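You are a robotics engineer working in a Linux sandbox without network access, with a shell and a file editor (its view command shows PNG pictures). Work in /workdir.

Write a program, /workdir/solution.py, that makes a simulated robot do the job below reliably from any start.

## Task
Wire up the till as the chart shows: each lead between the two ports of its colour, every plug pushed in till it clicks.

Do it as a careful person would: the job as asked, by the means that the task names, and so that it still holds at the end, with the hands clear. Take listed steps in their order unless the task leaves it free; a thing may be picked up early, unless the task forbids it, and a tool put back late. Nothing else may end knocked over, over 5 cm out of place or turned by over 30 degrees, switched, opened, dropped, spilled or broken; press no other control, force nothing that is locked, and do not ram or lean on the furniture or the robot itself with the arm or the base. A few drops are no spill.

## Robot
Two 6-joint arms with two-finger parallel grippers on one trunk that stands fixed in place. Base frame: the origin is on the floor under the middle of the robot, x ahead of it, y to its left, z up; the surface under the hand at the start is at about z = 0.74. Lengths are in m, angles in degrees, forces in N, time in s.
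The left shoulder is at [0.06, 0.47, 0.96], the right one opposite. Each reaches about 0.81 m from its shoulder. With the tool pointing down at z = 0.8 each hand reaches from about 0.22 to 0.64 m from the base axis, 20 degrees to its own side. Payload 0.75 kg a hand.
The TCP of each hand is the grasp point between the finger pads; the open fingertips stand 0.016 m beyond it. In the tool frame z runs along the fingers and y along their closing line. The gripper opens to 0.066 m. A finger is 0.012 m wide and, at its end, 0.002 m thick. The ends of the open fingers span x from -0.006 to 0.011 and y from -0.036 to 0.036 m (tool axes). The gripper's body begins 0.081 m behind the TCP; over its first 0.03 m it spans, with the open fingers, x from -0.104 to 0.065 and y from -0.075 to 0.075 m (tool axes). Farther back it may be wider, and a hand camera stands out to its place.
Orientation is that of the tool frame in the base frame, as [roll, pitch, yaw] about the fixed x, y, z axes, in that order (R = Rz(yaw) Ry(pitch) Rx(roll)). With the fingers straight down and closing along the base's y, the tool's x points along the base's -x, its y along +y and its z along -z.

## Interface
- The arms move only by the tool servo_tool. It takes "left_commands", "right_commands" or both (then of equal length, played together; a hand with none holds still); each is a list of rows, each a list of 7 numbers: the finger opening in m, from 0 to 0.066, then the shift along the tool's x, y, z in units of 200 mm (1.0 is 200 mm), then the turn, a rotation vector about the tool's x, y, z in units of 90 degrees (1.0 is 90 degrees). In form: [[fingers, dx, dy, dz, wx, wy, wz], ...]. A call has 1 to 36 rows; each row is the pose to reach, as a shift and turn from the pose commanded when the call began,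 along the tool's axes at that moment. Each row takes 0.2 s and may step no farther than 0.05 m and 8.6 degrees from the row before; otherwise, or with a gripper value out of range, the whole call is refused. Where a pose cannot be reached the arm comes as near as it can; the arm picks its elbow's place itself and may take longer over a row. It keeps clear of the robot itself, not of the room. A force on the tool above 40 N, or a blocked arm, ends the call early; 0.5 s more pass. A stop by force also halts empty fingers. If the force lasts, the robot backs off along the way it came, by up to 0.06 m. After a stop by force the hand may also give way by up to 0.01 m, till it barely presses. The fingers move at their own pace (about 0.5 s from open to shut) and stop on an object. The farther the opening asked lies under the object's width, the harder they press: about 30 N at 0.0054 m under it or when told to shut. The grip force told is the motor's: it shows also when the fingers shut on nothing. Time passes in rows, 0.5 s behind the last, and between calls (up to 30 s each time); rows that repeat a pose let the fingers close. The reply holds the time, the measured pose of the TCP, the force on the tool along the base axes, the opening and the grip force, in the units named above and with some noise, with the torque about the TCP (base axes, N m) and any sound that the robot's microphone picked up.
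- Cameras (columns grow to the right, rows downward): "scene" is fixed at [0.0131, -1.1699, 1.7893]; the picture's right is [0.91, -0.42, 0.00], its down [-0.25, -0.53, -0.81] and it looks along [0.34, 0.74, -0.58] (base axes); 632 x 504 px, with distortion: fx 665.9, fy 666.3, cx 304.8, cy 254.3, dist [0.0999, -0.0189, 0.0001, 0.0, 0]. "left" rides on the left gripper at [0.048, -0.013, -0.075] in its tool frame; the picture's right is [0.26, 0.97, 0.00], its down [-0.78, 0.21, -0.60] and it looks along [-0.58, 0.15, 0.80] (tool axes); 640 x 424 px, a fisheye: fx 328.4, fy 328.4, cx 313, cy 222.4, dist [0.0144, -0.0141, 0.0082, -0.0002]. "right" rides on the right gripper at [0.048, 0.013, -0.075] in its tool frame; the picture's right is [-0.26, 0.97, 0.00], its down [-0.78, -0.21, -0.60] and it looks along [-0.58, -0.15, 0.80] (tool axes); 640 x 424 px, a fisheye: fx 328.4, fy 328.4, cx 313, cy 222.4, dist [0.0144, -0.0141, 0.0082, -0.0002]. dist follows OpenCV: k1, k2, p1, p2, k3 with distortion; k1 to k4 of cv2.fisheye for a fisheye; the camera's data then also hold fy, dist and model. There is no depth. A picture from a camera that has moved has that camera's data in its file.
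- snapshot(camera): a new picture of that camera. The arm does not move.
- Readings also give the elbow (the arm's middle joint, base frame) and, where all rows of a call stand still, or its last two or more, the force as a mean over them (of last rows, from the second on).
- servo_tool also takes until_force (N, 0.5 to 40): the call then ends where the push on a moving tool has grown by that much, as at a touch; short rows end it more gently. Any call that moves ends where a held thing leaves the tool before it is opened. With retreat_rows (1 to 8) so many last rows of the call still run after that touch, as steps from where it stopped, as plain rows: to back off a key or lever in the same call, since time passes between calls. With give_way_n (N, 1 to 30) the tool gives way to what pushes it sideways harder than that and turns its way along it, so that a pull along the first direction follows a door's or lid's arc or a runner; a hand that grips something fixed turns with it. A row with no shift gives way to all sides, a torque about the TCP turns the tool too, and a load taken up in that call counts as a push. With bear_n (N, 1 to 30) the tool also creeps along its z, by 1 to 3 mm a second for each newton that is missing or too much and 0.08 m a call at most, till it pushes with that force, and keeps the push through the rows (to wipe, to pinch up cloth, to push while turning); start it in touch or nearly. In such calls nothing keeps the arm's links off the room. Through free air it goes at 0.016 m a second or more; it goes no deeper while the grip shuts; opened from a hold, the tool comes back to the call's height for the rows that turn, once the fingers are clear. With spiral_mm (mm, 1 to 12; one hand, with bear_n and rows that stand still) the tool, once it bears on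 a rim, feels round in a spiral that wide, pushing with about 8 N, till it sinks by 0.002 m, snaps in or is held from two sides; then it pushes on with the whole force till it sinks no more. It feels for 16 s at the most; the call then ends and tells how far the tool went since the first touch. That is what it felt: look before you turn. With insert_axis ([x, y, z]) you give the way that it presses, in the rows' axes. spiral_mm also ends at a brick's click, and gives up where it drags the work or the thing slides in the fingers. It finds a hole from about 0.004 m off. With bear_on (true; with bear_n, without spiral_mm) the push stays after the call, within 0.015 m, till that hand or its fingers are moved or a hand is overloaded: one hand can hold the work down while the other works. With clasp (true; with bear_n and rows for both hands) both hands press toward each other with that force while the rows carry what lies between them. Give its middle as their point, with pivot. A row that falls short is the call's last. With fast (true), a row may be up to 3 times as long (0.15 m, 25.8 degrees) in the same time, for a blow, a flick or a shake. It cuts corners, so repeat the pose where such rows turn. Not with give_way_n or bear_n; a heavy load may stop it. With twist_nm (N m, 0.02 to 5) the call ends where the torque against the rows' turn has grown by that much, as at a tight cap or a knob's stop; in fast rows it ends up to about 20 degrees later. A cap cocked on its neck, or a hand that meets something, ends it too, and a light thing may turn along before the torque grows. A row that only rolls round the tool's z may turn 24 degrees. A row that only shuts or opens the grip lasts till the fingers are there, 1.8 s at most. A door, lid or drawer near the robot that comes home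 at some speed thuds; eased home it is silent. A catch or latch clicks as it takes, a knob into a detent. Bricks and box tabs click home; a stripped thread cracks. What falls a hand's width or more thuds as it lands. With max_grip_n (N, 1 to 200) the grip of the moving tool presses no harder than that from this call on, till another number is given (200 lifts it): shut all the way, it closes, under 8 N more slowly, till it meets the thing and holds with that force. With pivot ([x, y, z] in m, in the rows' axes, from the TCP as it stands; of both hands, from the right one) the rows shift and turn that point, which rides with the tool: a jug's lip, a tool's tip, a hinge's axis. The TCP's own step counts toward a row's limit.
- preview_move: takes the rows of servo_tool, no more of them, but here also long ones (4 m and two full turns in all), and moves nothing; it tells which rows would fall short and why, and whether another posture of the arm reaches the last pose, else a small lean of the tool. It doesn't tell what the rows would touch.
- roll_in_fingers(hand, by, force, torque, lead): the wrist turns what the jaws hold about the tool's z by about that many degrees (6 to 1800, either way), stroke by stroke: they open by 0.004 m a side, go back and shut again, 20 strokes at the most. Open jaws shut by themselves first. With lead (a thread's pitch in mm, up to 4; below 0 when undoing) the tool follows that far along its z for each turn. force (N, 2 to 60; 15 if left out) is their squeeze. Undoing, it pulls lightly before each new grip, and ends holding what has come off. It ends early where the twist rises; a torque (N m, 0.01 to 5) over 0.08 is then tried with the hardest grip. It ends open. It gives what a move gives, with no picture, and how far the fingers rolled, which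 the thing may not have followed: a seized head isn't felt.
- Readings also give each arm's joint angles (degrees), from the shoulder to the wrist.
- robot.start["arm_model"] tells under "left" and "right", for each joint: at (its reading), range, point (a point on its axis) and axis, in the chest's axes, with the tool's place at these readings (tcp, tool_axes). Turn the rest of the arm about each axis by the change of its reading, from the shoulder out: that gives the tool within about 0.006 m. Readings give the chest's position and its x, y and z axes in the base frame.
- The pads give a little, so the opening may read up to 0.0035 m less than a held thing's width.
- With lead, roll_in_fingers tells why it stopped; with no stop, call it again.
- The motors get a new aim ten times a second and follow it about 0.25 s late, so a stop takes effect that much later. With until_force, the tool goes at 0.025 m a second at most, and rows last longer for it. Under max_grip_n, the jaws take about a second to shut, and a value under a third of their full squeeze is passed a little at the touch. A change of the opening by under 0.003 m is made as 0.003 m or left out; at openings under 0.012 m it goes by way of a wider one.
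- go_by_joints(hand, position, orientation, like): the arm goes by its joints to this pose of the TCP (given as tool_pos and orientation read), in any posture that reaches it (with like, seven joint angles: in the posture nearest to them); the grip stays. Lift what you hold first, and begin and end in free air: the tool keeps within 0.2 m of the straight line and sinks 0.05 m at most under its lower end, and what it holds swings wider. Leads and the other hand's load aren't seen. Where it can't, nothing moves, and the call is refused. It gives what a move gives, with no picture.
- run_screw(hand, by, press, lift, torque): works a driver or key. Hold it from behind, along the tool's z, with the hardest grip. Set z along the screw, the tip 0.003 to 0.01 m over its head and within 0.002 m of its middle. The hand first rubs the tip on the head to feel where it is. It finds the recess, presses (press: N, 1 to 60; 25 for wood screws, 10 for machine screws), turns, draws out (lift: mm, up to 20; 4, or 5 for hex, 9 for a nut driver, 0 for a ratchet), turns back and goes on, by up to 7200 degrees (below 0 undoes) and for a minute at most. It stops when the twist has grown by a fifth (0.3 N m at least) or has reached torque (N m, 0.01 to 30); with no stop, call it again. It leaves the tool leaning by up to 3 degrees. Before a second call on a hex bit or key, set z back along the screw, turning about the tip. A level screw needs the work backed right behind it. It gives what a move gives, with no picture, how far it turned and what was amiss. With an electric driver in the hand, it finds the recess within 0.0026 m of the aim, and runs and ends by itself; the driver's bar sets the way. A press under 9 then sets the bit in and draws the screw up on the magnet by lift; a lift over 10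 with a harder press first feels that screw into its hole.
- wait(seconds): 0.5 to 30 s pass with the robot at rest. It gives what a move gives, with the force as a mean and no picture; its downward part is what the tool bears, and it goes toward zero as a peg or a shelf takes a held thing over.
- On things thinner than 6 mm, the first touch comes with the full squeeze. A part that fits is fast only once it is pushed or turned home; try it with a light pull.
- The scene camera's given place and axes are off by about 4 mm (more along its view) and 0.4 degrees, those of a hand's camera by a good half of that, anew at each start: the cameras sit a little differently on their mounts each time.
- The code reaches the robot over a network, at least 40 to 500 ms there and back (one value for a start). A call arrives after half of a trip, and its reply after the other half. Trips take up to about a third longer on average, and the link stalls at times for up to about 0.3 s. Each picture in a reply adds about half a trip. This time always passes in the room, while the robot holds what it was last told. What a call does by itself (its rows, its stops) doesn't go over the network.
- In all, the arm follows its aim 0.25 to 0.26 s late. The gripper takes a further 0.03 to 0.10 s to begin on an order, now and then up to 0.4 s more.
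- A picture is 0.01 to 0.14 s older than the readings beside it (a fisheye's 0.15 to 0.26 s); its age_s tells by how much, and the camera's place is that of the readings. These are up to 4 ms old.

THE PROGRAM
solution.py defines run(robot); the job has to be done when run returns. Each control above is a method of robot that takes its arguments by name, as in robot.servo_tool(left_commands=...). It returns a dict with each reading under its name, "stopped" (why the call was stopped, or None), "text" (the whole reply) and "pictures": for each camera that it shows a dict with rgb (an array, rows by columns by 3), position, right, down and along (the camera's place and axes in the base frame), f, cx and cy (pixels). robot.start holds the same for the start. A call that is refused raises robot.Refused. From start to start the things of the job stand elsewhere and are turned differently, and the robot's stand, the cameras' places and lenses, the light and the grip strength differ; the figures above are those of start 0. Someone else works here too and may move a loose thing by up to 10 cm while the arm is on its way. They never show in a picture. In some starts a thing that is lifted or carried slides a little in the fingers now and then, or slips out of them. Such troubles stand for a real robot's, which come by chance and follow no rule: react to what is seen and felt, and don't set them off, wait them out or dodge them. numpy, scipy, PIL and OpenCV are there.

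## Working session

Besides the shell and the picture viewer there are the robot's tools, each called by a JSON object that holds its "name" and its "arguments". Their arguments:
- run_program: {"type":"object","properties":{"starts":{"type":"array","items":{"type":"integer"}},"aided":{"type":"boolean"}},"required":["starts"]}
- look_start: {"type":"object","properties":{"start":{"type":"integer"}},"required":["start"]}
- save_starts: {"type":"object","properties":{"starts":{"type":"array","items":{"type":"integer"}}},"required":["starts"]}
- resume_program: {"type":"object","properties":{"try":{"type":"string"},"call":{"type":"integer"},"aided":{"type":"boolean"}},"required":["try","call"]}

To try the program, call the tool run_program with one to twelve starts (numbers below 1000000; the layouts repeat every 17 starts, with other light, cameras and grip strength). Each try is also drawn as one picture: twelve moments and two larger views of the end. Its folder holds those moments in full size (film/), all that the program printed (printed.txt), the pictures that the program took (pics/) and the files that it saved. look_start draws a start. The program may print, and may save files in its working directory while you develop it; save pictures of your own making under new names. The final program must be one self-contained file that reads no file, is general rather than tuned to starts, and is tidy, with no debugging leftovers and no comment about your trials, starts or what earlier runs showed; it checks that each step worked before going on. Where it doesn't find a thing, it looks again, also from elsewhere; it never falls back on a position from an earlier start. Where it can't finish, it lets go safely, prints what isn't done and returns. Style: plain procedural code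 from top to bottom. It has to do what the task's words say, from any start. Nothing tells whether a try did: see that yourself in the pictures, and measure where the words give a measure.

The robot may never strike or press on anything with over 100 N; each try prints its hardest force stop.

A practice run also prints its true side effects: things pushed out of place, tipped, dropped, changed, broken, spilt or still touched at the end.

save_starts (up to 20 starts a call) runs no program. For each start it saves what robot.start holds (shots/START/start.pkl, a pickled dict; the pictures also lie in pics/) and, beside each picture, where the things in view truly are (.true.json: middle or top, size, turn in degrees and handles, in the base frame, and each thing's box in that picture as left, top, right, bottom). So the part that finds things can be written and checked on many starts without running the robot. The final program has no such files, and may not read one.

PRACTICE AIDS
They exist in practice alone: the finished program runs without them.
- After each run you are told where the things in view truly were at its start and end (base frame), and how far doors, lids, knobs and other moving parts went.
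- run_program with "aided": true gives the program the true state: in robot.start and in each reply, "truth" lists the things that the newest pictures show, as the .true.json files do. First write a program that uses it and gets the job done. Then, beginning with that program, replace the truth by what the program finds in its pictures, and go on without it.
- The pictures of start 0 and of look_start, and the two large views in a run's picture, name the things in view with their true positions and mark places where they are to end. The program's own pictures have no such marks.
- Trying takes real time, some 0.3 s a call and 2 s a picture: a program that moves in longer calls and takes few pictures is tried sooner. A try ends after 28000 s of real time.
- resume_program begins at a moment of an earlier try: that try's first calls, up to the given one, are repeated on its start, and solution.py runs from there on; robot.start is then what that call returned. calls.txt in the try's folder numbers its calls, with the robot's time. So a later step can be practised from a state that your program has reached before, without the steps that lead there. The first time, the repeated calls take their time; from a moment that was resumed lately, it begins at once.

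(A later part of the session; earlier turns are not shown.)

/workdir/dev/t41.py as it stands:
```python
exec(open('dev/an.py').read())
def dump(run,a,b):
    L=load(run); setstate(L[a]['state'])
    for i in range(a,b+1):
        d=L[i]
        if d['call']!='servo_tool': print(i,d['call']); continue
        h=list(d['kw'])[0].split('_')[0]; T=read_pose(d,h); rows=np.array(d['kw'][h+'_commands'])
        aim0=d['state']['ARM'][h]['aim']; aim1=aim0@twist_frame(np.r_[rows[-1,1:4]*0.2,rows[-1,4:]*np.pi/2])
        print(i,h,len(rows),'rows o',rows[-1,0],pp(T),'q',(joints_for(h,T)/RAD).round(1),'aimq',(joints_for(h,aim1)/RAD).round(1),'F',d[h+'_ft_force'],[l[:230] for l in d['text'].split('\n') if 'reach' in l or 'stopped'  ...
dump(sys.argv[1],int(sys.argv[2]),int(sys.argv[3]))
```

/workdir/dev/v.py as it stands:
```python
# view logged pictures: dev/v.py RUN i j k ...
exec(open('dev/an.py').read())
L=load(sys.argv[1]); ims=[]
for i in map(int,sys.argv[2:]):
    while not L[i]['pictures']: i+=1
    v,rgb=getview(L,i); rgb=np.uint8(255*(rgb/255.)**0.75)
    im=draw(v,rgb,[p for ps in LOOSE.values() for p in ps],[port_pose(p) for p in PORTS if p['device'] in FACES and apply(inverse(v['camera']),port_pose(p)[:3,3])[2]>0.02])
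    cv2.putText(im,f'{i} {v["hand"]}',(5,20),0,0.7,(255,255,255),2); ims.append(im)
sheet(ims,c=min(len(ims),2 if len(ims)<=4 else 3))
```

```bash
cd /workdir && sed -n '/^\[26\]/,/^\[123\]/p' runs/033_start8/printed.txt | cut -c1-200; python dev/t41.py 033_start8 46 76 | cut -c1-190; python dev/v.py 033_start8 39 41 77 80
```

```text
[26]    survey -> left [-0.1 -0.2  0.3 -0.3  1.2  1.3] [-0.6  0.2 -3.3] [-0.06 -0.    0.01] [-0.3  0.5  0.7] [ 0.03 -0.06] | right [-0.7 -0.3 -0.   2.9  1.6 -4.1] [ 0.4 -1.4 -0.4] [ 0.25 -0.01 -0.03] 
      cash drawer [508.1 321.6 785.3] [0.  0.  1.6]
      printer [523.7  88.4 785.3] [0.  0.  3.1]
      till [ 474.9 -132.2  785.3] [ 0.   0.  -3.5]
      scale [ 496.8 -394.4  785.3] [ 0.   0.  -8.5]
      yellow [368.9   1.  745.7] [  -4.    -0.1 -112.2]
      yellow [413.6 -17.9 744.8] [  -1.1    2.  -111.5]
      red [314.9  29.3 745.1] [  -0.7   -1.6 -110.1]
      red [269.3  46.3 744.1] [  -5.7   -1.9 -110.1]
      blue [ 304.6 -110.4  745.3] [ -1.2  -1.4 105.2]
      blue [ 258.  -125.2  745.9] [ -0.8  -2.1 105. ]
      green [ 385.6 -139.8  742.9] [ -2.2  -1.7 106.8]
      green [ 429.6 -122.6  746.1] [ -0.5   0.7 104.9]
[26] t=64.7 pick green [ 429.6 -122.6  746.1] [ -0.5   0.7 104.9] right t15 l-20 a-4 s8 -> scale 1.9
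[29]    sight -> green [ 428.6 -123.7  746.8] [ -1.    1.  104.5] rim 0.086 [([0.387, -0.139, 0.746], 15.0, 90), ([0.433, -0.126, 0.746], 15.0, 90)]
[31]    sight -> green [ 428.2 -124.4  747.2] [  0.2   0.2 104.9] rim 0.064 [([0.387, -0.139, 0.746], 15.0, 90), ([0.433, -0.126, 0.746], 15.0, 90)]
[36]    check_load -> True [-0.2 -1.  23.7] tilt 14.6 side False firm True w 0.0205
[36]    pick -> [-0.2 -1.  23.7] tilt 14.6 side False firm True w 0.0205
[36] t=116.0 plug_in right scale green room 19
[39]    check_load -> True [ 3.7 -0.1 20.9] tilt 38.1 side False firm True w 0.0205
[39]    check_port -> True [ 501.7 -337.8  785.3] [ 0.   0.  -8.8] tip [-43.5  -1.6  -3. ]
[41]    check_load -> True [ 0.5 -0.7 22.5] tilt 19.5 side False firm True w 0.0205
[41]    check_port -> True [ 500.6 -337.5  785. ] [ 0.   0.  -9.1] tip [-24.2   0.5  10.5]
[51]    TOUCH scale green right 0.8,0.1,-0.1(2.4) => None
[76]    PRESS scale green right 1.7(1/1) 1.7(4/3) 1.8(5/5) ~3.4(-3/-0) ~4.3(-1/0) ~4.7(-1/1) ~5.2(-3/2) ~6.0(-2/2) ~6.6(0/3) ~7.2(1/4) ~7.6(-0/1) ~8.5(-1/2) ~9.4(-4/2) ~10.6(-1/2) ~10.9(-0/6) ~11.9(-2
          TRUE depth 4.4 y -3.0 z 0.776 plug yaw -6.0 tilt 114 dev [0.599, -0.408] -11.0
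[82]    check_load -> True [ 5.9 -0.4 16. ] tilt 24.5 side False firm True w 0.02
[82]    MOVED scale green [ 500.6 -337.5  785. ] [ 0.   0.  -9.1] -> [ 508.4 -334.2  785.2] [ 0.1  0.  -9.6]
[82]    check_port -> True [ 508.4 -334.2  785.2] [ 0.   0.  -9.6] tip [-57.5  -5.9   6.7]
[84]    check_load -> True [ 8.9 -0.3 13.9] tilt 12.6 side False firm True w 0.02
[84]    plug_in -> False
[84] t=269.3 lay_down [ 8.9 -0.3 13.9] tilt 12.6 side False firm True w 0.02
[91]    lay_down -> ['yellow [368.9   1.  745.7] [  -4.    -0.1 -112.2]', 'yellow [413.6 -17.9 744.8] [  -1.1    2.  -111.5]', 'red [314.9  29.3 745.1] [  -0.7   -1.6 -110.1]', 'red [269.3  46.3 744.1
[91] t=281.2 pick green [ 443.1 -333.9  747.1] [ -4.7  -0.1 -12.8] right t25 l0 a-4 s14 -> scale 0.1
[93]    sight -> green [ 443.5 -333.4  747. ] [  0.3  -0.7 -12.2] rim 0.088 [([0.411, -0.257, 0.746], -22.0, 90), ([0.447, -0.335, 0.747], -102.0, 88)]
[95]    sight -> green [ 443.4 -333.6  747.3] [  0.1  -1.1 -12.3] rim 0.089 [([0.411, -0.257, 0.746], -22.0, 90), ([0.447, -0.335, 0.747], -102.0, 88)]
[100]    check_load -> True [-0.3 -0.4 12.6] tilt 19.8 side False firm True w 0.02
[100]    pick -> [-0.3 -0.4 12.6] tilt 19.8 side False firm True w 0.02
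[100] t=297.7 plug_in right scale green room 13
[103]    check_load -> True [-0.3 -0.5 12.7] tilt 19.3 side False firm True w 0.02
[103]    check_port -> True [ 507.6 -334.   785.7] [  0.    0.  -10.5] tip [-38.8  -0.1   6.7]
[105]    check_load -> True [-0.3 -0.4 12.6] tilt 19.4 side False firm True w 0.02
[105]    check_port -> True [ 507.6 -333.7  785.9] [  0.    0.  -10.9] tip [-27.    0.4   1.1]
[115]    TOUCH scale green right -0.3,0.2,-0.8(2.3) => None
   [122] !! stopped=None heard=snap []
[122]    PRESS scale green right 0.7(-2/-4) 0.8(4/1) 1.0(3/5) ~3.4(-1/-1) ~4.9(2/-0) ~6.4(1/-0) ~7.7(-0/2) [ 7.7  0.4 -0.7] [ 2. -3.  0.] 10 => True
          TRUE depth 9.1 y -1.0 z 0.785 plug yaw -11.0 tilt 91 dev [0.599, -0.408] -11.0
[128]    plug_in -> True
[128] t=347.3 pick yellow [413.6 -17.9 744.8] [  -1.1    2.  -111.5] left t30 l0 a-4 s14 -> cash drawer 0.1
[131]    sight -> yellow [413.7 -19.1 746.2] [   0.9    4.5 -112.1] rim 0.062 [([0.372, -0.003, 0.746], 157.0, 90), ([0.416, -0.022, 0.746], 157.0, 90)]
[133]    sight -> yellow [414.  -18.9 745.9] [   1.6    1.7 -112.2] rim 0.064 [([0.372, -0.003, 0.746], 157.0, 90), ([0.416, -0.022, 0.746], 157.0, 90)]
[140]    check_load -> True [ 0.2  1.  15.4] tilt 31.3 side False firm True w 0.016
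[140]    pick -> [ 0.2  1.  15.4] tilt 31.3 side False firm True w 0.016
[140] t=373.1 plug_in left cash drawer yellow room 13
[144]    check_load -> True [-0.1  1.2 16.1] tilt 29.9 side False firm True w 0.016
[144]    check_port -> True [508.9 236.9 785.3] [0. 0. 1.] tip [-39.6  -3.    5.2]
[146]    check_load -> True [-0.2  1.2 16.2] tilt 29.7 side False firm True w 0.016
[146]    check_port -> True [509.9 237.6 785.2] [0.  0.  0.1] tip [-26.6  -1.7   2.2]
[158]    TOUCH cash drawer yellow left 3.3,-0.3,0.1(3.5) => None
   [171] !! stopped=None heard=snap []
[171]    PRESS cash drawer yellow left 3.6(2/1) 3.9(1/5) ~6.7(-2/-0) ~8.7(0/1) ~9.8(1/1) ~10.8(1/2) ~12.3(-2/1) ~13.6(-1/6) ~14.8(-1/2) ~15.8(1/1) ~16.9(-0/1) ~18.1(-1/5) ~18.9(-1/5) [18.9  0.5 -0.3] 
          TRUE depth 11.0 y -0.3 z 0.784 plug yaw 1.0 tilt 91 dev [0.656, 0.323] 1.0
[177]    plug_in -> True
[177] t=464.7 pick yellow [367.9  -1.9 744.1] [  -5.     0.8 -114.1] left t25 l0 a-4 s14 -> printer 0.0
Trying again: the yellow plug is not where it was.
[179] t=473.3 search yellow
[181] t=481.2 pick yellow [403.8 157.7 747.6] [  2.6   1.9 -87.5] left t25 l0 a-4 s14 -> printer 0.0
[183]    sight -> yellow [406.3 158.3 746.8] [  1.2   2.5 -88.7] rim 0.079 [([0.41, 0.154, 0.746], -179.0, 90), ([0.5, 0.235, 0.784], -89.0, 91)]
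[185]    sight -> yellow [406.3 157.9 746.2] [  1.4   1.4 -88.9] rim 0.074 [([0.41, 0.154, 0.746], -179.0, 90), ([0.5, 0.235, 0.784], -89.0, 91)]
[192]    check_load -> True [ 0.3  1.1 15.1] tilt 25.7 side False firm True w 0.016
[192]    pick -> [ 0.3  1.1 15.1] tilt 25.7 side False firm True w 0.016
[192] t=503.0 plug_in left printer yellow room 24
[195]    check_load -> True [ 0.4  1.2 15.2] tilt 24.8 side False firm True w 0.016
[195]    check_port -> True [518.4 138.5 785. ] [0.  0.  2.4] tip [-38.7  -1.2   4.5]
[197]    check_load -> True [ 0.4  1.2 15.3] tilt 24.5 side False firm True w 0.016
[197]    check_port -> True [519.  139.1 784.9] [0.  0.  2.1] tip [-26.9  -0.8   1.6]
[209]    TOUCH printer yellow left 2.3,-0.4,0.2(1.7) => None
   [220] !! stopped=None heard=snap []
[220]    PRESS printer yellow left 2.6(1/3) 3.2(-1/6) 3.7(-3/7) ~7.1(-7/-1) ~8.5(-3/4) ~9.5(-2/5) ~10.6(-2/5) ~11.5(-5/5) ~13.4(-4/7) ~15.6(-8/-4) ~17.2(-3/1) [17.2  0.6  0.7] [ 1.  6. -5.] 12 => True
          TRUE depth 12.1 y 1.5 z 0.784 plug yaw 3.0 tilt 92 dev [0.616, 0.09] 3.0
[226]    plug_in -> True
[226] t=580.6 search green
[229] t=591.5 pick green [ 408.4 -254.6  745. ] [-1.1  1.5 65.7] right t25 l0 a-4 s14 -> till 0.0
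[231]    sight -> green [ 406.7 -254.4  746.7] [-0.1 -0.3 66.7] rim 0.088 [([0.411, -0.257, 0.746], -23.0, 90), ([0.496, -0.333, 0.785], -101.0, 91)]
[233]    sight -> green [ 406.6 -254.4  746.8] [-0.9 -1.2 66.7] rim 0.085 [([0.411, -0.257, 0.746], -23.0, 90), ([0.496, -0.333, 0.785], -101.0, 91)]
[239]    check_load -> True [ 0.7 -0.3 13.1] tilt 24.1 side False firm True w 0.02
[239]    pick -> [ 0.7 -0.3 13.1] tilt 24.1 side False firm True w 0.02
[239] t=612.2 plug_in right till green room 19
[242]    check_load -> True [ 0.7 -0.3 13. ] tilt 23.7 side False firm True w 0.02
[242]    check_port -> True [ 470.  -201.2  786.1] [ 0.   0.  -3.6] tip [-40.9  -0.5   4. ]
[244]    check_load -> True [ 0.8 -0.3 12.9] tilt 23.7 side False firm True w 0.02
[244]    check_port -> True [ 470.1 -201.4  786. ] [ 0.   0.  -3.6] tip [-26.3   0.2   1.5]
[254]    TOUCH till green right 0.7,0.6,0.1(2.2) => None
   [265] !! stopped=None heard=snap []
[265]    PRESS till green right 1.2(-1/1) 1.4(1/-0) 1.5(3/3) ~3.3(-6/1) ~4.1(-3/4) ~4.5(-3/1) ~5.2(-2/2) ~5.5(-1/3) ~6.4(-2/5) ~7.2(-1/3) ~8.6(-1/2) [ 8.6  0.1 -0.7] [ 2. -6.  0.] 10 => True
          TRUE depth 8.0 y 0.8 z 0.785 plug yaw -3.0 tilt 91 dev [0.579, -0.139] -3.0
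[271]    plug_in -> True
[271] t=686.9 pick red [316.9  28.9 745.9] [  -1.1    1.3 -111.3] left t25 l0 a-4 s14 -> printer 0.0
[274]    sight -> red [316.2  27.5 745. ] [  -0.2    0.9 -110.2] rim 0.071 [([0.275, 0.044, 0.746], 160.0, 90), ([0.32, 0.027, 0.746], 160.0, 90)]
[276]    sight -> red [316.4  28.  745.1] [   0.6   -0.2 -109.9] rim 0.069 [([0.275, 0.044, 0.746], 160.0, 90), ([0.32, 0.027, 0.746], 160.0, 90)]
[283]    check_load -> True [ 1.   1.  14.6] tilt 26.0 side False firm True w 0.012
[283]    pick -> [ 1.   1.  14.6] tilt 26.0 side False firm True w 0.012
[283] t=711.4 plug_in left printer red room 17
[286]    check_load -> True [ 0.7  1.1 15.2] tilt 24.7 side False firm True w 0.012
[286]    check_port -> True [520.8  88.7 785.2] [0.  0.  1.9] tip [-39.8  -1.    4.1]
[288]    check_load -> True [ 0.9  1.1 14.8] tilt 24.7 side False firm True w 0.012
[288]    check_port -> True [520.9  89.1 785.2] [0.  0.  1.6] tip [-27.4  -1.6   2.2]
[300]    TOUCH printer red left 2.2,0.2,0.1(2.0) => None
   [311] !! stopped=None heard=snap []
[311]    PRESS printer red left 2.5(-0/1) 2.8(2/0) ~4.6(-1/-4) ~5.8(0/2) ~6.4(-1/2) ~6.9(1/2) ~7.4(-2/6) ~8.1(-3/-2) ~9.1(1/1) ~9.9(-2/-1) ~10.6(2/1) [10.6  0.  -0.4] [1. 4. 0.] 12 => True
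          TRUE depth 9.9 y 0.5 z 0.785 plug yaw 3.0 tilt 90 dev [0.616, 0.09] 3.0
[317]    plug_in -> True
[317] t=793.5 pick blue [ 304.6 -110.4  745.3] [ -1.2  -1.4 105.2] right t25 l0 a-4 s14 -> till 0.0
[320]    sight -> blue [ 303.5 -109.6  745.6] [ -0.2   0.5 104.6] rim 0.076 [([0.262, -0.125, 0.746], 15.0, 90), ([0.309, -0.112, 0.746], 15.0, 90)]
[322]    sight -> blue [ 303.8 -109.8  745.8] [ -0.6  -1.  104.7] rim 0.076 [([0.262, -0.125, 0.746], 15.0, 90), ([0.309, -0.112, 0.746], 15.0, 90)]
[328]    check_load -> True [ 0.9 -0.2 12.7] tilt 24.5 side False firm True w 0.016
[328]    pick -> [ 0.9 -0.2 12.7] tilt 24.5 side False firm True w 0.016
[328] t=817.6 plug_in right till blue room 18
[332]    check_load -> True [ 0.9 -0.3 12.8] tilt 23.6 side False firm True w 0.016
[332]    check_port -> True [478.5 -61.3 786. ] [ 0.   0.  -3.2] tip [-40.6   0.3   5.2]
[334]    check_load -> True [ 1.1 -0.2 12.4] tilt 24.1 side False firm True w 0.016
[334]    check_port -> True [478.9 -61.4 785.9] [ 0.   0.  -2.9] tip [-26.1  -0.5   1.3]
[344]    TOUCH till blue right 0.2,0.7,0.4(1.8) => None
   [353] !! stopped=None heard=snap []
[353]    PRESS till blue right 1.2(-10/3) 1.1(-7/3) 1.5(-13/6) ~3.6(-13/-3) ~4.5(-13/5) ~4.9(-13/2) ~5.2(-10/3) ~7.2(-11/-1) ~8.6(-10/1) [ 8.6  0.2 -0.4] [  1. -14.  -3.] 10 => True
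          TRUE depth 9.6 y 1.1 z 0.785 plug yaw -3.0 tilt 89 dev [0.579, -0.139] -3.0
[359]    plug_in -> True
[359] t=883.9 pick red [270.6  44.4 745.7] [   1.5   -0.9 -109.6] left t15 l0 a-4 s14 -> None 3.5
[362]    sight -> red [271.5  44.5 745.1] [   1.     0.5 -109.5] rim 0.078 [([0.275, 0.044, 0.746], 160.0, 90), ([0.511, 0.085, 0.785], -87.0, 90)]
[364]    sight -> red [271.5  44.6 745.4] [   1.5   -0.3 -109.6] rim 0.077 [([0.275, 0.044, 0.746], 160.0, 90), ([0.511, 0.085, 0.785], -87.0, 90)]
[371]    check_load -> True [ 0.3  1.1 13.5] tilt 15.3 side False firm True w 0.012
[371]    pick -> [ 0.3  1.1 13.5] tilt 15.3 side False firm True w 0.012
[371] t=909.8 lay_down [ 0.3  1.1 13.5] tilt 15.3 side False firm True w 0.012
[378]    lay_down -> ['red [332.6 -47.6 746. ] [  0.5   0.3 -58.5]']
[378] t=924.3 pick red [332.6 -47.6 746. ] [  0.5   0.3 -58.5] right t25 l0 a-4 s14 -> till 0.0
[381]    sight -> red [332.4 -49.  746.1] [ -1.   -0.9 -59.2] rim 0.073 [([0.336, -0.05, 0.746], -149.0, 90), ([0.511, 0.085, 0.785], -87.0, 90)]
[383]    sight -> red [332.  -49.2 746.3] [ -0.8  -1.3 -59.1] rim 0.071 [([0.336, -0.05, 0.746], -149.0, 90), ([0.511, 0.085, 0.785], -87.0, 90)]
[388]    check_load -> True [-0.2 -0.2 13.1] tilt 24.3 side False firm True w 0.012
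[388]    pick -> [-0.2 -0.2 13.1] tilt 24.3 side False firm True w 0.012
[388] t=948.4 plug_in right till red room 28
[391]    check_load -> True [-0.4 -0.2 13.2] tilt 23.5 side False firm True w 0.012
[391]    check_port -> True [ 474.2 -131.5  786.1] [ 0.  0. -3.] tip [-39.6   0.5   5. ]
[393]    check_load -> True [-0.7 -0.4 14. ] tilt 23.1 side False firm True w 0.012
[393]    check_port -> True [ 474.6 -131.7  785.8] [ 0.   0.  -2.8] tip [-25.2  -0.5   2.1]
[404]    TOUCH till red right 1.3,-0.0,0.1(1.8) => None
   [413] !! stopped=None heard=snap []
[413]    PRESS till red right 2.1(-8/3) 2.1(-6/4) 2.4(-6/1) ~4.8(-12/0) ~5.7(-8/2) ~6.2(-8/2) ~6.8(-7/1) ~8.5(-8/0) ~9.9(-8/5) [ 9.9  0.2 -0.1] [ 5. -2. -0.] 14 => True
          TRUE depth 8.8 y 0.9 z 0.785 plug yaw -3.0 tilt 89 dev [0.579, -0.139] -3.0
[419]    plug_in -> True
[419] t=1012.6 pick blue [212.3 -76.5 746.5] [  0.   -0.4 111.8] right t15 l20 a-4 s8 -> None 4.9
[421]    sight -> blue [209.6 -76.2 744.5] [  9.   -0.6 113.6] rim 0.072 [([0.216, -0.079, 0.746], 23.0, 90), ([0.468, -0.063, 0.785], -91.0, 91)]
[423]    sight -> blue [210.4 -76.8 745. ] [  5.4  -1.9 113.1] rim 0.076 [([0.216, -0.079, 0.746], 23.0, 90), ([0.468, -0.063, 0.785], -91.0, 91)]
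[430]    check_load -> True [ 0.2  0.  12.7] tilt 15.7 side False firm True w 0.016
[430]    pick -> [ 0.2  0.  12.7] tilt 15.7 side False firm True w 0.016
[430] t=1033.9 lay_down [ 0.2  0.  12.7] tilt 15.7 side False firm True w 0.016
[437]    lay_down -> ['blue [294.8  89.  746.4] [ 0.   0.3 56.9]']
[437] t=1049.9 pick blue [294.8  89.  746.4] [ 0.   0.3 56.9] left t25 l0 a-4 s14 -> printer 0.0
[440]    sight -> blue [294.9  90.  744.2] [ 0.9 -0.8 57. ] rim 0.080 [([0.299, 0.087, 0.746], -33.0, 90), ([0.468, -0.063, 0.785], -91.0, 91)]
[442]    sight -> blue [294.4  90.8 744. ] [ 1.5 -2.7 57.1] rim 0.073 [([0.299, 0.087, 0.746], -33.0, 90), ([0.468, -0.063, 0.785], -91.0, 91)]
[448]    check_load -> True [-2.   1.5 17. ] tilt 22.8 side False firm True w 0.016
[448]    pick -> [-2.   1.5 17. ] tilt 22.8 side False firm True w 0.016
[448] t=1074.8 plug_in left printer blue room 8
[451]    check_load -> True [-2.   1.6 17. ] tilt 22.2 side False firm True w 0.016
[451]    check_port -> True [523.9  39.  785.2] [0.  0.  1.8] tip [-44.2   0.7   3.7]
[453]    check_load -> True [-1.7  1.4 16.4] tilt 22.5 side False firm True w 0.016
[453]    check_port -> True [523.7  39.3 785.2] [0.  0.  1.6] tip [-26.1  -0.4   1.2]
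[464]    TOUCH printer blue left 1.8,-0.4,0.3(2.7) => None
   [478] !! stopped=None heard=snap []
[478]    PRESS printer blue left 2.0(-20/5) 2.1(-16/6) ~4.6(-18/1) ~5.4(-16/8) ~6.2(-14/1) ~6.4(-16/-2) ~7.1(-21/-1) ~7.7(-17/-0) ~8.2(-19/-6) ~9.2(-17/5) ~10.2(-12/-1) ~11.4(-18/2) ~12.4(-17/2) ~13.5
          TRUE depth 7.7 y -0.5 z 0.784 plug yaw 1.0 tilt 93 dev [0.618, 0.09] 3.0
[484]    plug_in -> True
46 right 3 rows o 0.0 [ 459.1 -320.4  794.9] [178.5  37.5 173.4] q [ 29.7  22.7 127.5 -97.6  20.  128. ] aimq [ 29.7  23.2 127.3 -97.5  20.  128. ] F [-6.9, -2.9, 4.0] []
47 right 3 rows o 0.0 [ 460.1 -321.3  794. ] [178.5  37.4 173.4] q [ 29.4  22.9 127.4 -97.8  19.8 128. ] aimq [ 29.6  23.3 127.1 -97.6  19.9 127.9] F [-7.1, -3.0, 4.5] []
48 right 3 rows o 0.0 [ 461.2 -321.   794.2] [178.4  37.5 173.4] q [ 29.4  23.  127.2 -98.   19.8 128.2] aimq [ 29.5  23.4 126.9 -97.4  19.9 127.7] F [-6.9, -3.0, 4.2] []
49 right 3 rows o 0.0 [ 461.5 -320.9  794.2] [178.4  37.5 173.4] q [ 29.4  23.  127.1 -97.9  19.8 128.1] aimq [ 29.3  23.5 126.8 -97.4  19.8 127.5] F [-6.3, -3.2, 3.2] []
50 right 3 rows o 0.0 [ 462.6 -321.7  794.2] [178.4  37.5 173.3] q [ 29.2  23.1 127.  -97.8  19.7 127.8] aimq [ 29.2  23.6 126.6 -97.3  19.7 127.4] F [-7.6, -2.4, 3.4] []
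51 right 3 rows o 0.0 [ 463.  -321.4  793.9] [178.4  37.4 173.3] q [ 29.2  23.2 126.8 -97.4  19.6 127.4] aimq [ 29.1  23.7 126.4 -97.2  19.7 127.2] F [-9.0, -2.8, 4.7] []
52 right 2 rows o 0.0 [ 463.8 -321.   793.7] [178.3  37.6 173.4] q [ 29.1  23.3 126.8 -98.5  19.6 128.3] aimq [ 29.   23.7 126.3 -97.3  19.7 127.2] F [-7.7, -2.3, 5.8] []
53 right 2 rows o 0.0 [ 463.8 -320.9  793.4] [178.3  37.5 173.5] q [ 29.1  23.3 126.8 -98.4  19.5 128.1] aimq [ 28.9  23.8 126.2 -97.2  19.7 126.9] F [-10.1, -2.7, 4.7] []
54 right 2 rows o 0.0 [ 463.9 -320.9  793.2] [178.4  37.5 173.6] q [ 29.1  23.4 126.7 -98.3  19.5 128. ] aimq [ 28.8  23.7 126.1 -97.2  19.7 127. ] F [-11.5, -2.3, 3.9] []
55 right 19 rows o 0.0 [ 465.5 -321.7  792.6] [178.5  37.4 173.4] q [ 28.9  23.6 126.3 -97.5  19.5 127.2] aimq [ 28.7  23.6 126.  -97.3  19.8 126.9] F [-6.5, -1.7, 2.3] []
56 right 19 rows o 0.0 [ 466.4 -321.6  791.5] [178.3  37.5 173. ] q [ 28.9  23.9 126.2 -98.1  19.6 128.1] aimq [ 28.5  23.8 125.7 -97.   19.7 126.5] F [-6.8, 0.9, 1.1] []
57 right 19 rows o 0.0 [ 466.9 -321.6  791.1] [178.3  37.3 173.1] q [ 28.8  24.  126.  -97.6  19.4 127.5] aimq [ 28.4  23.8 125.6 -96.9  19.6 126.3] F [-6.9, 1.6, 1.8] []
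58 right 19 rows o 0.0 [ 467.5 -322.   791. ] [178.9  37.1 173.9] q [ 28.7  24.1 125.8 -96.4  19.3 125.6] aimq [ 28.3  23.8 125.4 -96.9  19.6 126.2] F [-8.9, 0.3, 0.9] []
59 right 19 rows o 0.0 [ 468.3 -321.6  790.9] [178.6  37.3 173.4] q [ 28.7  24.2 125.7 -97.   19.4 126.6] aimq [ 28.1  23.8 125.2 -96.9  19.7 126.1] F [-8.1, 0.0, 1.3] []
60 right 19 rows o 0.0 [ 468.8 -321.7  790.9] [178.6  37.4 173.3] q [ 28.7  24.3 125.6 -97.1  19.5 126.8] aimq [ 28.1  23.9 125.1 -96.8  19.6 125.9] F [-9.2, 0.5, 0.7] []
61 right 19 rows o 0.0 [ 469.3 -321.7  790.5] [178.3  37.4 173.1] q [ 28.6  24.3 125.6 -97.8  19.4 127.5] aimq [ 28.   23.9 125.  -96.7  19.6 125.7] F [-10.1, 1.3, 2.3] []
62 right 19 rows o 0.0 [ 469.8 -321.6  790.2] [178.5  37.3 173.5] q [ 28.5  24.4 125.4 -97.5  19.2 126.8] aimq [ 27.9  24.  124.9 -96.6  19.5 125.6] F [-6.7, 3.6, -0.2] []
63 right 19 rows o 0.0 [ 470.8 -321.7  791. ] [178.9  37.3 174. ] q [ 28.5  24.4 125.2 -96.6  19.2 125.4] aimq [ 27.8  23.9 124.7 -96.6  19.6 125.5] F [-8.6, 2.6, 0.7] []
64 right 19 rows o 0.0 [ 471.8 -321.5  790.7] [178.8  37.2 173.7] q [ 28.4  24.5 124.9 -95.8  19.2 124.9] aimq [ 27.7  24.  124.6 -96.4  19.5 125.2] F [-7.7, 4.0, -0.1] []
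65 right 19 rows o 0.0 [ 472.8 -321.3  790.7] [178.2  37.4 173.3] q [ 28.3  24.6 124.9 -97.5  19.  126.6] aimq [ 27.6  24.1 124.4 -96.3  19.5 125. ] F [-7.9, 4.5, -0.3] []
66 right 19 rows o 0.0 [ 473.3 -321.3  790.5] [178.6  37.3 173.7] q [ 28.3  24.7 124.7 -96.5  19.  125.4] aimq [ 27.5  24.2 124.2 -96.1  19.4 124.7] F [-11.7, 2.9, 0.4] []
67 right 19 rows o 0.0 [ 474.4 -321.   790.8] [178.9  37.3 174.3] q [ 28.2  24.8 124.5 -96.2  18.9 124.4] aimq [ 27.4  24.2 124.  -96.1  19.4 124.6] F [-5.9, 5.6, -2.5] []
68 right 19 rows o 0.0 [ 475.3 -320.9  791.3] [179.2  37.4 174.6] q [ 28.2  24.8 124.3 -95.7  19.  123.8] aimq [ 27.2  24.2 123.9 -95.9  19.4 124.3] F [-8.5, 3.0, -0.2] []
69 right 19 rows o 0.0 [ 476.  -320.3  791.2] [178.7  37.3 174.1] q [ 28.1  24.9 124.1 -95.6  18.8 124. ] aimq [ 27.2  24.3 123.7 -95.8  19.3 124.1] F [-6.6, 4.2, -2.3] []
70 right 19 rows o 0.0 [ 476.7 -320.2  791.4] [179.1  37.3 174.6] q [ 28.1  24.9 123.9 -95.   18.8 122.9] aimq [ 27.1  24.4 123.6 -95.7  19.3 123.9] F [-6.2, 4.5, -2.3] []
71 right 19 rows o 0.0 [ 477.4 -320.1  791.5] [178.7  37.4 174.3] q [ 28.   24.9 123.9 -95.8  18.6 123.9] aimq [ 27.   24.4 123.5 -95.6  19.2 123.8] F [-10.1, 4.0, -0.3] []
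72 right 19 rows o 0.0 [ 478.4 -319.9  791.4] [179.1  37.4 174.9] q [ 28.   25.1 123.7 -95.5  18.6 123. ] aimq [ 27.   24.5 123.3 -95.5  19.2 123.5] F [-7.4, 6.8, -2.4] []
73 right 19 rows o 0.0 [ 479.  -319.7  791.4] [178.8  37.3 174.6] q [ 27.9  25.1 123.6 -95.2  18.4 122.8] aimq [ 26.9  24.6 123.2 -95.3  19.2 123.3] F [-7.6, 5.1, -3.8] []
74 right 19 rows o 0.0 [ 479.9 -319.4  791.6] [178.2  37.4 173.6] q [ 27.9  25.2 123.4 -95.3  18.5 123.7] aimq [ 26.8  24.6 123.1 -95.2  19.1 123.1] F [-7.3, 6.5, -2.8] []
75 right 19 rows o 0.0 [ 480.4 -319.4  791.3] [178.5  37.4 174.2] q [ 27.8  25.2 123.3 -95.4  18.4 123.3] aimq [ 26.7  24.7 122.9 -95.   19.1 122.9] F [-6.8, 6.4, -2.1] []
76 right 19 rows o 0.0 [ 480.9 -319.4  791.4] [178.5  37.4 174.1] q [ 27.8  25.3 123.2 -95.1  18.4 123. ] aimq [ 26.7  24.7 122.8 -95.   19.  122.7] F [-7.6, 6.0, -4.3] []
```

View /workdir/out/a.png

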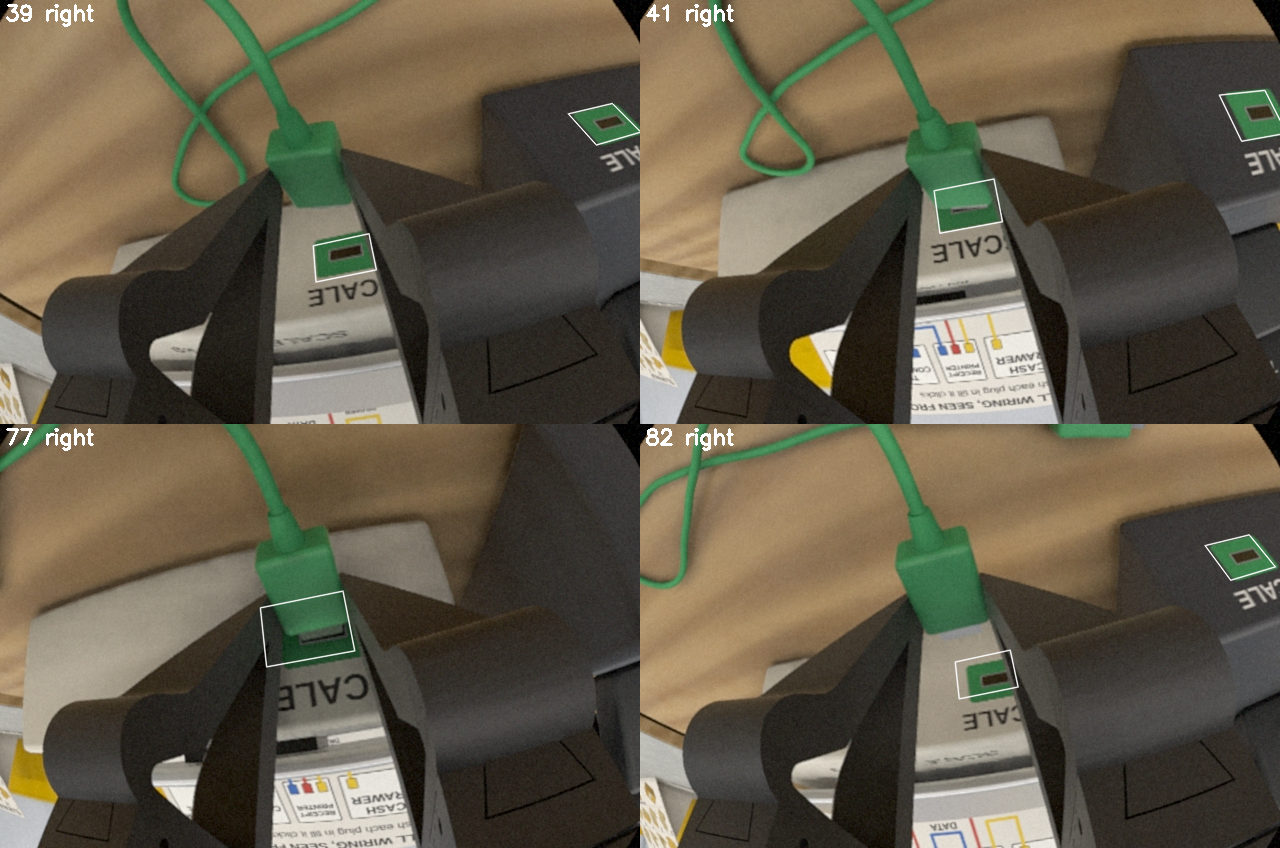

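```bash
cd /workdir && wc -l src/*.py dev/*.py | tail -70 && cat src/a_head.py
```

```text
    22 dev/e24.py
    28 dev/e25.py
    58 dev/e3.py
    17 dev/e4.py
    13 dev/e5.py
    25 dev/e6.py
    12 dev/e7.py
    12 dev/e8.py
     9 dev/e9.py
     6 dev/ed.py
    15 dev/err0.py
     6 dev/full.py
    40 dev/geo.py
    24 dev/kin.py
    17 dev/lib.py
    15 dev/mont.py
    25 dev/rec.py
    13 dev/sheet.py
    16 dev/t1.py
     8 dev/t10.py
    10 dev/t11.py
    11 dev/t12.py
    21 dev/t13.py
    18 dev/t14.py
    25 dev/t15.py
    22 dev/t16.py
    15 dev/t17.py
    26 dev/t18.py
     6 dev/t19.py
    16 dev/t2.py
     4 dev/t20.py
     6 dev/t21.py
    18 dev/t22.py
     8 dev/t23.py
     7 dev/t24.py
    15 dev/t25.py
    13 dev/t26.py
    16 dev/t27.py
    17 dev/t28.py
    10 dev/t29.py
    30 dev/t3.py
    10 dev/t30.py
     8 dev/t31.py
     7 dev/t32.py
    13 dev/t33.py
    11 dev/t34.py
    28 dev/t35.py
    47 dev/t36.py
    27 dev/t37.py
    16 dev/t38.py
    20 dev/t39.py
    80 dev/t4.py
    20 dev/t40.py
    10 dev/t41.py
    10 dev/t42.py
    17 dev/t43.py
    20 dev/t44.py
    16 dev/t5.py
    32 dev/t6.py
    99 dev/t7.py
    12 dev/t8.py
    14 dev/t9.py
    78 dev/trace.py
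     9 dev/v.py
    41 dev/vis.py
     1 dev/x.py
    89 dev/x_k.py
   106 dev/x_old.py
    10 dev/zoom.py
  3355 total
"""Wire up the till: each of the four leads goes between the two ports of its colour."""
import itertools

import cv2
import numpy as np
from scipy import ndimage
from scipy.optimize import least_squares
from scipy.spatial.transform import Rotation

HANDS = ("left", "right")
COLOURS = ("yellow", "red", "blue", "green")
TABLE_Z = 0.74
PORT_Z = 0.7853
RAD = np.pi / 180

# A plug's frame lies in the middle of its body: x toward the tip, y across its wide side.
BODY = {"yellow": (0.015, 0.0085, 0.0065), "red": (0.015, 0.0065, 0.0065),
        "blue": (0.015, 0.0085, 0.0065), "green": (0.015, 0.0105, 0.0065)}
TIP = {"yellow": 0.013, "red": 0.010, "blue": 0.009, "green": 0.009}
ROUNDING = 0.0023
BOOT = (0.010, 0.0046, 0.003)  # length, radius at the body, radius at the cord

# A port's frame lies in the middle of its coloured plate: x into the device, z up.
PLATE = (0.01485, 0.01085, 0.0036)  # half width, half height, corner radius
HOLE = {"yellow": (0.0073, 0.0054, 0.0002), "red": (0.0038, 0.0039, 0.0037),
        "blue": (0.0073, 0.0037, 0.0002), "green": (0.0084, 0.0038, 0.0002)}

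# The devices from left to right, as on the chart. Ports: how far left of the middle of the face they lie.
# Boxes: from and to behind the face, half width, top.
DEVICES = {"cash drawer": {"ports": {"yellow": -0.085}, "boxes": [(0, 0.285, 0.125, 0.83)]},
           "printer": {"ports": {"yellow": 0.05, "red": 0.0, "blue": -0.05},
                       "boxes": [(0, 0.18, 0.08, 0.825), (0.032, 0.15, 0.066, 0.865)]},
           "till": {"ports": {"blue": 0.07, "red": 0.0, "green": -0.07},
                    "boxes": [(0, 0.2, 0.12, 0.822), (0.115, 0.2, 0.12, 1.0)]},
           "scale": {"ports": {"green": 0.055}, "boxes": [(0, 0.2, 0.105, 0.836)]}}
DECK = (0.174, 0.838)  # front edge and top of the deck that carries the arms

WOOD = np.array([130.0, 104.0, 72.0])
HUE = {"yellow": (41, 66, 0.55), "red": (-18, 13, 0.42),  # from, to, least saturation
       "blue": (205, 240, 0.42), "green": (110, 165, 0.36)}
TINT = {"yellow": (0, 1, -1.2), "red": (1, -1.15, 0), "blue": (-0.5, -0.5, 1), "green": (-1, 1, 0)}

# By how much each joint reads beyond its aim after turning up, and after turning down.
LAG = np.array([[-0.14, -0.55, -0.42, -0.04, -0.05, -0.1], [0.14, 1.55, 0.4, 0.04, 0.22, 0.1]]) * RAD
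STIFFNESS = np.array([170, 200, 370, 75, 160, 20])  # N m per radian
JOINT_RANGE = np.array([[-170, -100, 28, -110, 10, -168], [170, 67, 170, 110, 122, 168]])

PAD = np.array([0.003, 0.0, 0.012])  # the spot between the fingertips that holds a plug, in the tool's frame
FINGER_EDGE = np.array([[-0.031, 0.0076, -0.06], [0, 0, 0.016]])  # the far edge of a shut finger, as the camera sees it
MARGIN = 5  # pixels beside a finger's edge that are not trusted
# Points on the outside of the gripper's rail, far block, camera and wrist, in the tool's frame.
GRIPPER = np.array([*itertools.product((-0.024, 0, 0.022), np.linspace(-0.075, 0.075, 11), (-0.08, -0.1)),
                    *itertools.product((-0.104, -0.08, -0.055), (-0.023, 0, 0.023), (-0.098, -0.138)),
                    *itertools.product((0.04, 0.065), (-0.025, 0, 0.025), (-0.068, -0.09)),
                    *itertools.product((-0.03, 0.03), (-0.03, 0.03), (-0.13, -0.17, -0.21))])
# The same for a finger, its y counted from its pad, beginning with the four corners of its tip.
FINGER = np.array([(x, y, 0.016 - t) for t in (0, 0.008, 0.016, 0.024, 0.033, 0.042, 0.052, 0.063, 0.075)
                   for y in (0, min(0.002 + 0.42 * t, 0.028))
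                   for x in np.linspace(-min(0.002 + 0.42 * t, 0.029), min(0.008 + 0.35 * t, 0.029), 5 if y and t else 2)])
WIGGLE = 5 * RAD
SIDE = {"left": 1, "right": -1}
ORDER = ("yellow", "green", "red", "blue")

# Where the left hand looks from (x, y, z, heading, tilt); the right hand's posts are their mirror images.
POSTS = [(0.28, 0.03, 0.96, 0, -10), (0.31, 0.02, 0.88, -10, 20), (0.33, -0.02, 0.93, 60, 0),
         (0.33, 0.28, 0.93, -60, 0), (0.31, 0.28, 0.88, 10, 20), (0.28, 0.25, 0.96, 0, -10),
         (0.3, 0.15, 0.9, 0, 25), (0.3, 0.36, 0.92, 20, 10), (0.26, 0.15, 0.93, 30, -20), (0.33, 0.14, 0.9, -30, 0)]
# Where the tip is aimed across a port, try after try.
AIM_OFFSETS = [(0, 0), (0, 0), (0, 0.0012), (0, -0.0012), (0.0012, 0), (-0.0012, 0), (0, 0.0022), (0, -0.0022)]

ARM = {}
FACES = {}  # each device's face, as a frame like that of a port
PORTS = [{"device": name, "colour": colour, "offset": offset, "wired": False, "lost": False, "tries": 0}
         for name, device in DEVICES.items() for colour, offset in device["ports"].items()]
LOOSE = {colour: [] for colour in COLOURS}  # the plugs on the table, the latest seen first
CELL = 0.002
GRID = np.stack(np.meshgrid(np.arange(0.1, 0.7, CELL), np.arange(-0.6, 0.6, CELL), TABLE_Z + 0.002, indexing="ij"), -1)[:, :, 0]
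CORDS = np.zeros(GRID.shape[:2], int)  # for each cell of the table: 0, or the number of the colour lying there
MISSES = []  # grips that have failed, with the pose of the plug
HEARD = []


# ---------------------------------------------------------------- geometry

def rot_x(a):
    c, s = np.cos(a), np.sin(a)
    return np.array([[1, 0, 0], [0, c, -s], [0, s, c]])


def rot_y(a):
    c, s = np.cos(a), np.sin(a)
    return np.array([[c, 0, s], [0, 1, 0], [-s, 0, c]])


def rot_z(a):
    c, s = np.cos(a), np.sin(a)
    return np.array([[c, -s, 0], [s, c, 0], [0, 0, 1]])


def frame(place=(0, 0, 0), turn=np.eye(3)):
    pose = np.eye(4)
    pose[:3, :3], pose[:3, 3] = turn, place
    return pose


def twist_frame(twist):
    return frame(twist[:3], cv2.Rodrigues(np.array(twist[3:], float))[0])


def frame_twist(pose):
    return np.r_[pose[:3, 3], Rotation.from_matrix(pose[:3, :3]).as_rotvec()]


def inverse(pose):
    return frame(-pose[:3, 3] @ pose[:3, :3], pose[:3, :3].T)


def shifted(pose, shift):
    """The pose moved along the base axes."""
    return frame(pose[:3, 3] + shift, pose[:3, :3])


def apply(pose, points):
    return points @ pose[:3, :3].T + pose[:3, 3]


def heading(pose):
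    return np.arctan2(pose[1, 0], pose[0, 0])


def gap(a, b):
    return np.linalg.norm(a[:3, 3] - b[:3, 3])


def unit(v):
    return v / (np.linalg.norm(v, axis=-1, keepdims=True) + 1e-12)


# ---------------------------------------------------------------- the arms' kinematics

def read_pose(reply, hand):
    turn = Rotation.from_euler("xyz", reply[hand + "_orientation"], degrees=True)
    return frame(reply[hand + "_tool_pos"], turn.as_matrix())


def camera_pose(picture):
    u, _, v = np.linalg.svd(np.array([picture["right"], picture["down"], picture["along"]]).T)
    return frame(picture["position"], u @ v)


def set_up_arm(start, hand):
    model = start["arm_model"][hand]
    shoulder, elbow, wrist = np.array(model["point"])[[1, 3, 5]]
    upper = elbow - shoulder
    arm = ARM[hand] = {
        "sign": np.sign(model["axis"][0][2]),
        "shoulder": shoulder + start["chest position"],
        "upper": np.linalg.norm(upper),
        "fore": np.linalg.norm(wrist - elbow),
        "tool": np.linalg.norm(model["tcp"] - wrist),
        "crank": np.arctan2(np.hypot(*upper[:2]), upper[2]) - model["at"][1] * RAD,
        "errors": np.zeros(17),
        "gain": wood_gain(start["pictures"][hand]["rgb"]),
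        "opening": 0.066,
        "width": 0.066,
        "load": None,
        "aim": read_pose(start, hand),
        "way": np.ones(6)}
    arm["mount"] = inverse(arm["aim"]) @ camera_pose(start["pictures"][hand])
    arm["joints"] = joints_for(hand, arm["aim"])


def pose_for(hand, q):
    arm = ARM[hand]
    s, turn = arm["sign"], rot_z(arm["sign"] * q[0])
    place = arm["shoulder"] + (turn @ rot_y(q[1] + arm["crank"]))[:, 2] * arm["upper"]
    turn = turn @ rot_y(q[1] + q[2])
    place = place + turn[:, 2] * arm["fore"]
    turn = turn @ rot_z(s * q[3]) @ rot_y(q[4]) @ rot_z(s * q[5])
    return frame(place + turn[:, 2] * arm["tool"], turn)


def joints_for(hand, pose):
    """Joint angles with the elbow up; beyond its reach the arm is stretched toward the pose."""
    arm = ARM[hand]
    s, a, b = arm["sign"], arm["upper"], arm["fore"]
    wrist = pose[:3, 3] - pose[:3, 2] * arm["tool"] - arm["shoulder"]
    waist = np.arctan2(wrist[1], wrist[0])
    bend = np.arccos(np.clip((wrist @ wrist - a * a - b * b) / (2 * a * b), -1, 1))
    lean = np.arctan2(np.hypot(*wrist[:2]), wrist[2]) - np.arctan2(b * np.sin(bend), a + b * np.cos(bend))
    m = (rot_z(waist) @ rot_y(lean + bend)).T @ pose[:3, :3]
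    return np.array([s * waist, lean - arm["crank"], bend + arm["crank"], s * np.arctan2(m[1, 2], m[0, 2]),
                     np.arccos(np.clip(m[2, 2], -1, 1)), s * np.arctan2(m[2, 1], -m[2, 0])])


def base_error(hand, errors):
    shoulder = frame(ARM[hand]["shoulder"])
    return shoulder @ twist_frame(np.r_[errors[12:], 0]) @ inverse(shoulder)


def true_tool(hand, q=None, errors=None):
    """Where the tool really is at these readings. The errors: 6 joint offsets, 6 of the camera's mount, 5 of the base."""
    q = ARM[hand]["joints"] if q is None else q
    errors = ARM[hand]["errors"] if errors is None else errors
    return base_error(hand, errors) @ pose_for(hand, q + errors[:6])


def true_camera(hand, q, errors=None):
    errors = ARM[hand]["errors"] if errors is None else errors
    return true_tool(hand, q, errors) @ ARM[hand]["mount"] @ twist_frame(errors[6:12])


def jacobian(hand, point):
    """How a point in the tool's frame moves with each joint."""
    q = ARM[hand]["joints"]
    return np.array([apply(true_tool(hand, q + d), point) - apply(true_tool(hand), point) for d in np.eye(6) * 1e-5]).T / 1e-5


def readings_for(hand, pose):
    """What the joints read when the tool really is at this pose."""
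    errors = ARM[hand]["errors"]
    return joints_for(hand, inverse(base_error(hand, errors)) @ pose) - errors[:6]
```

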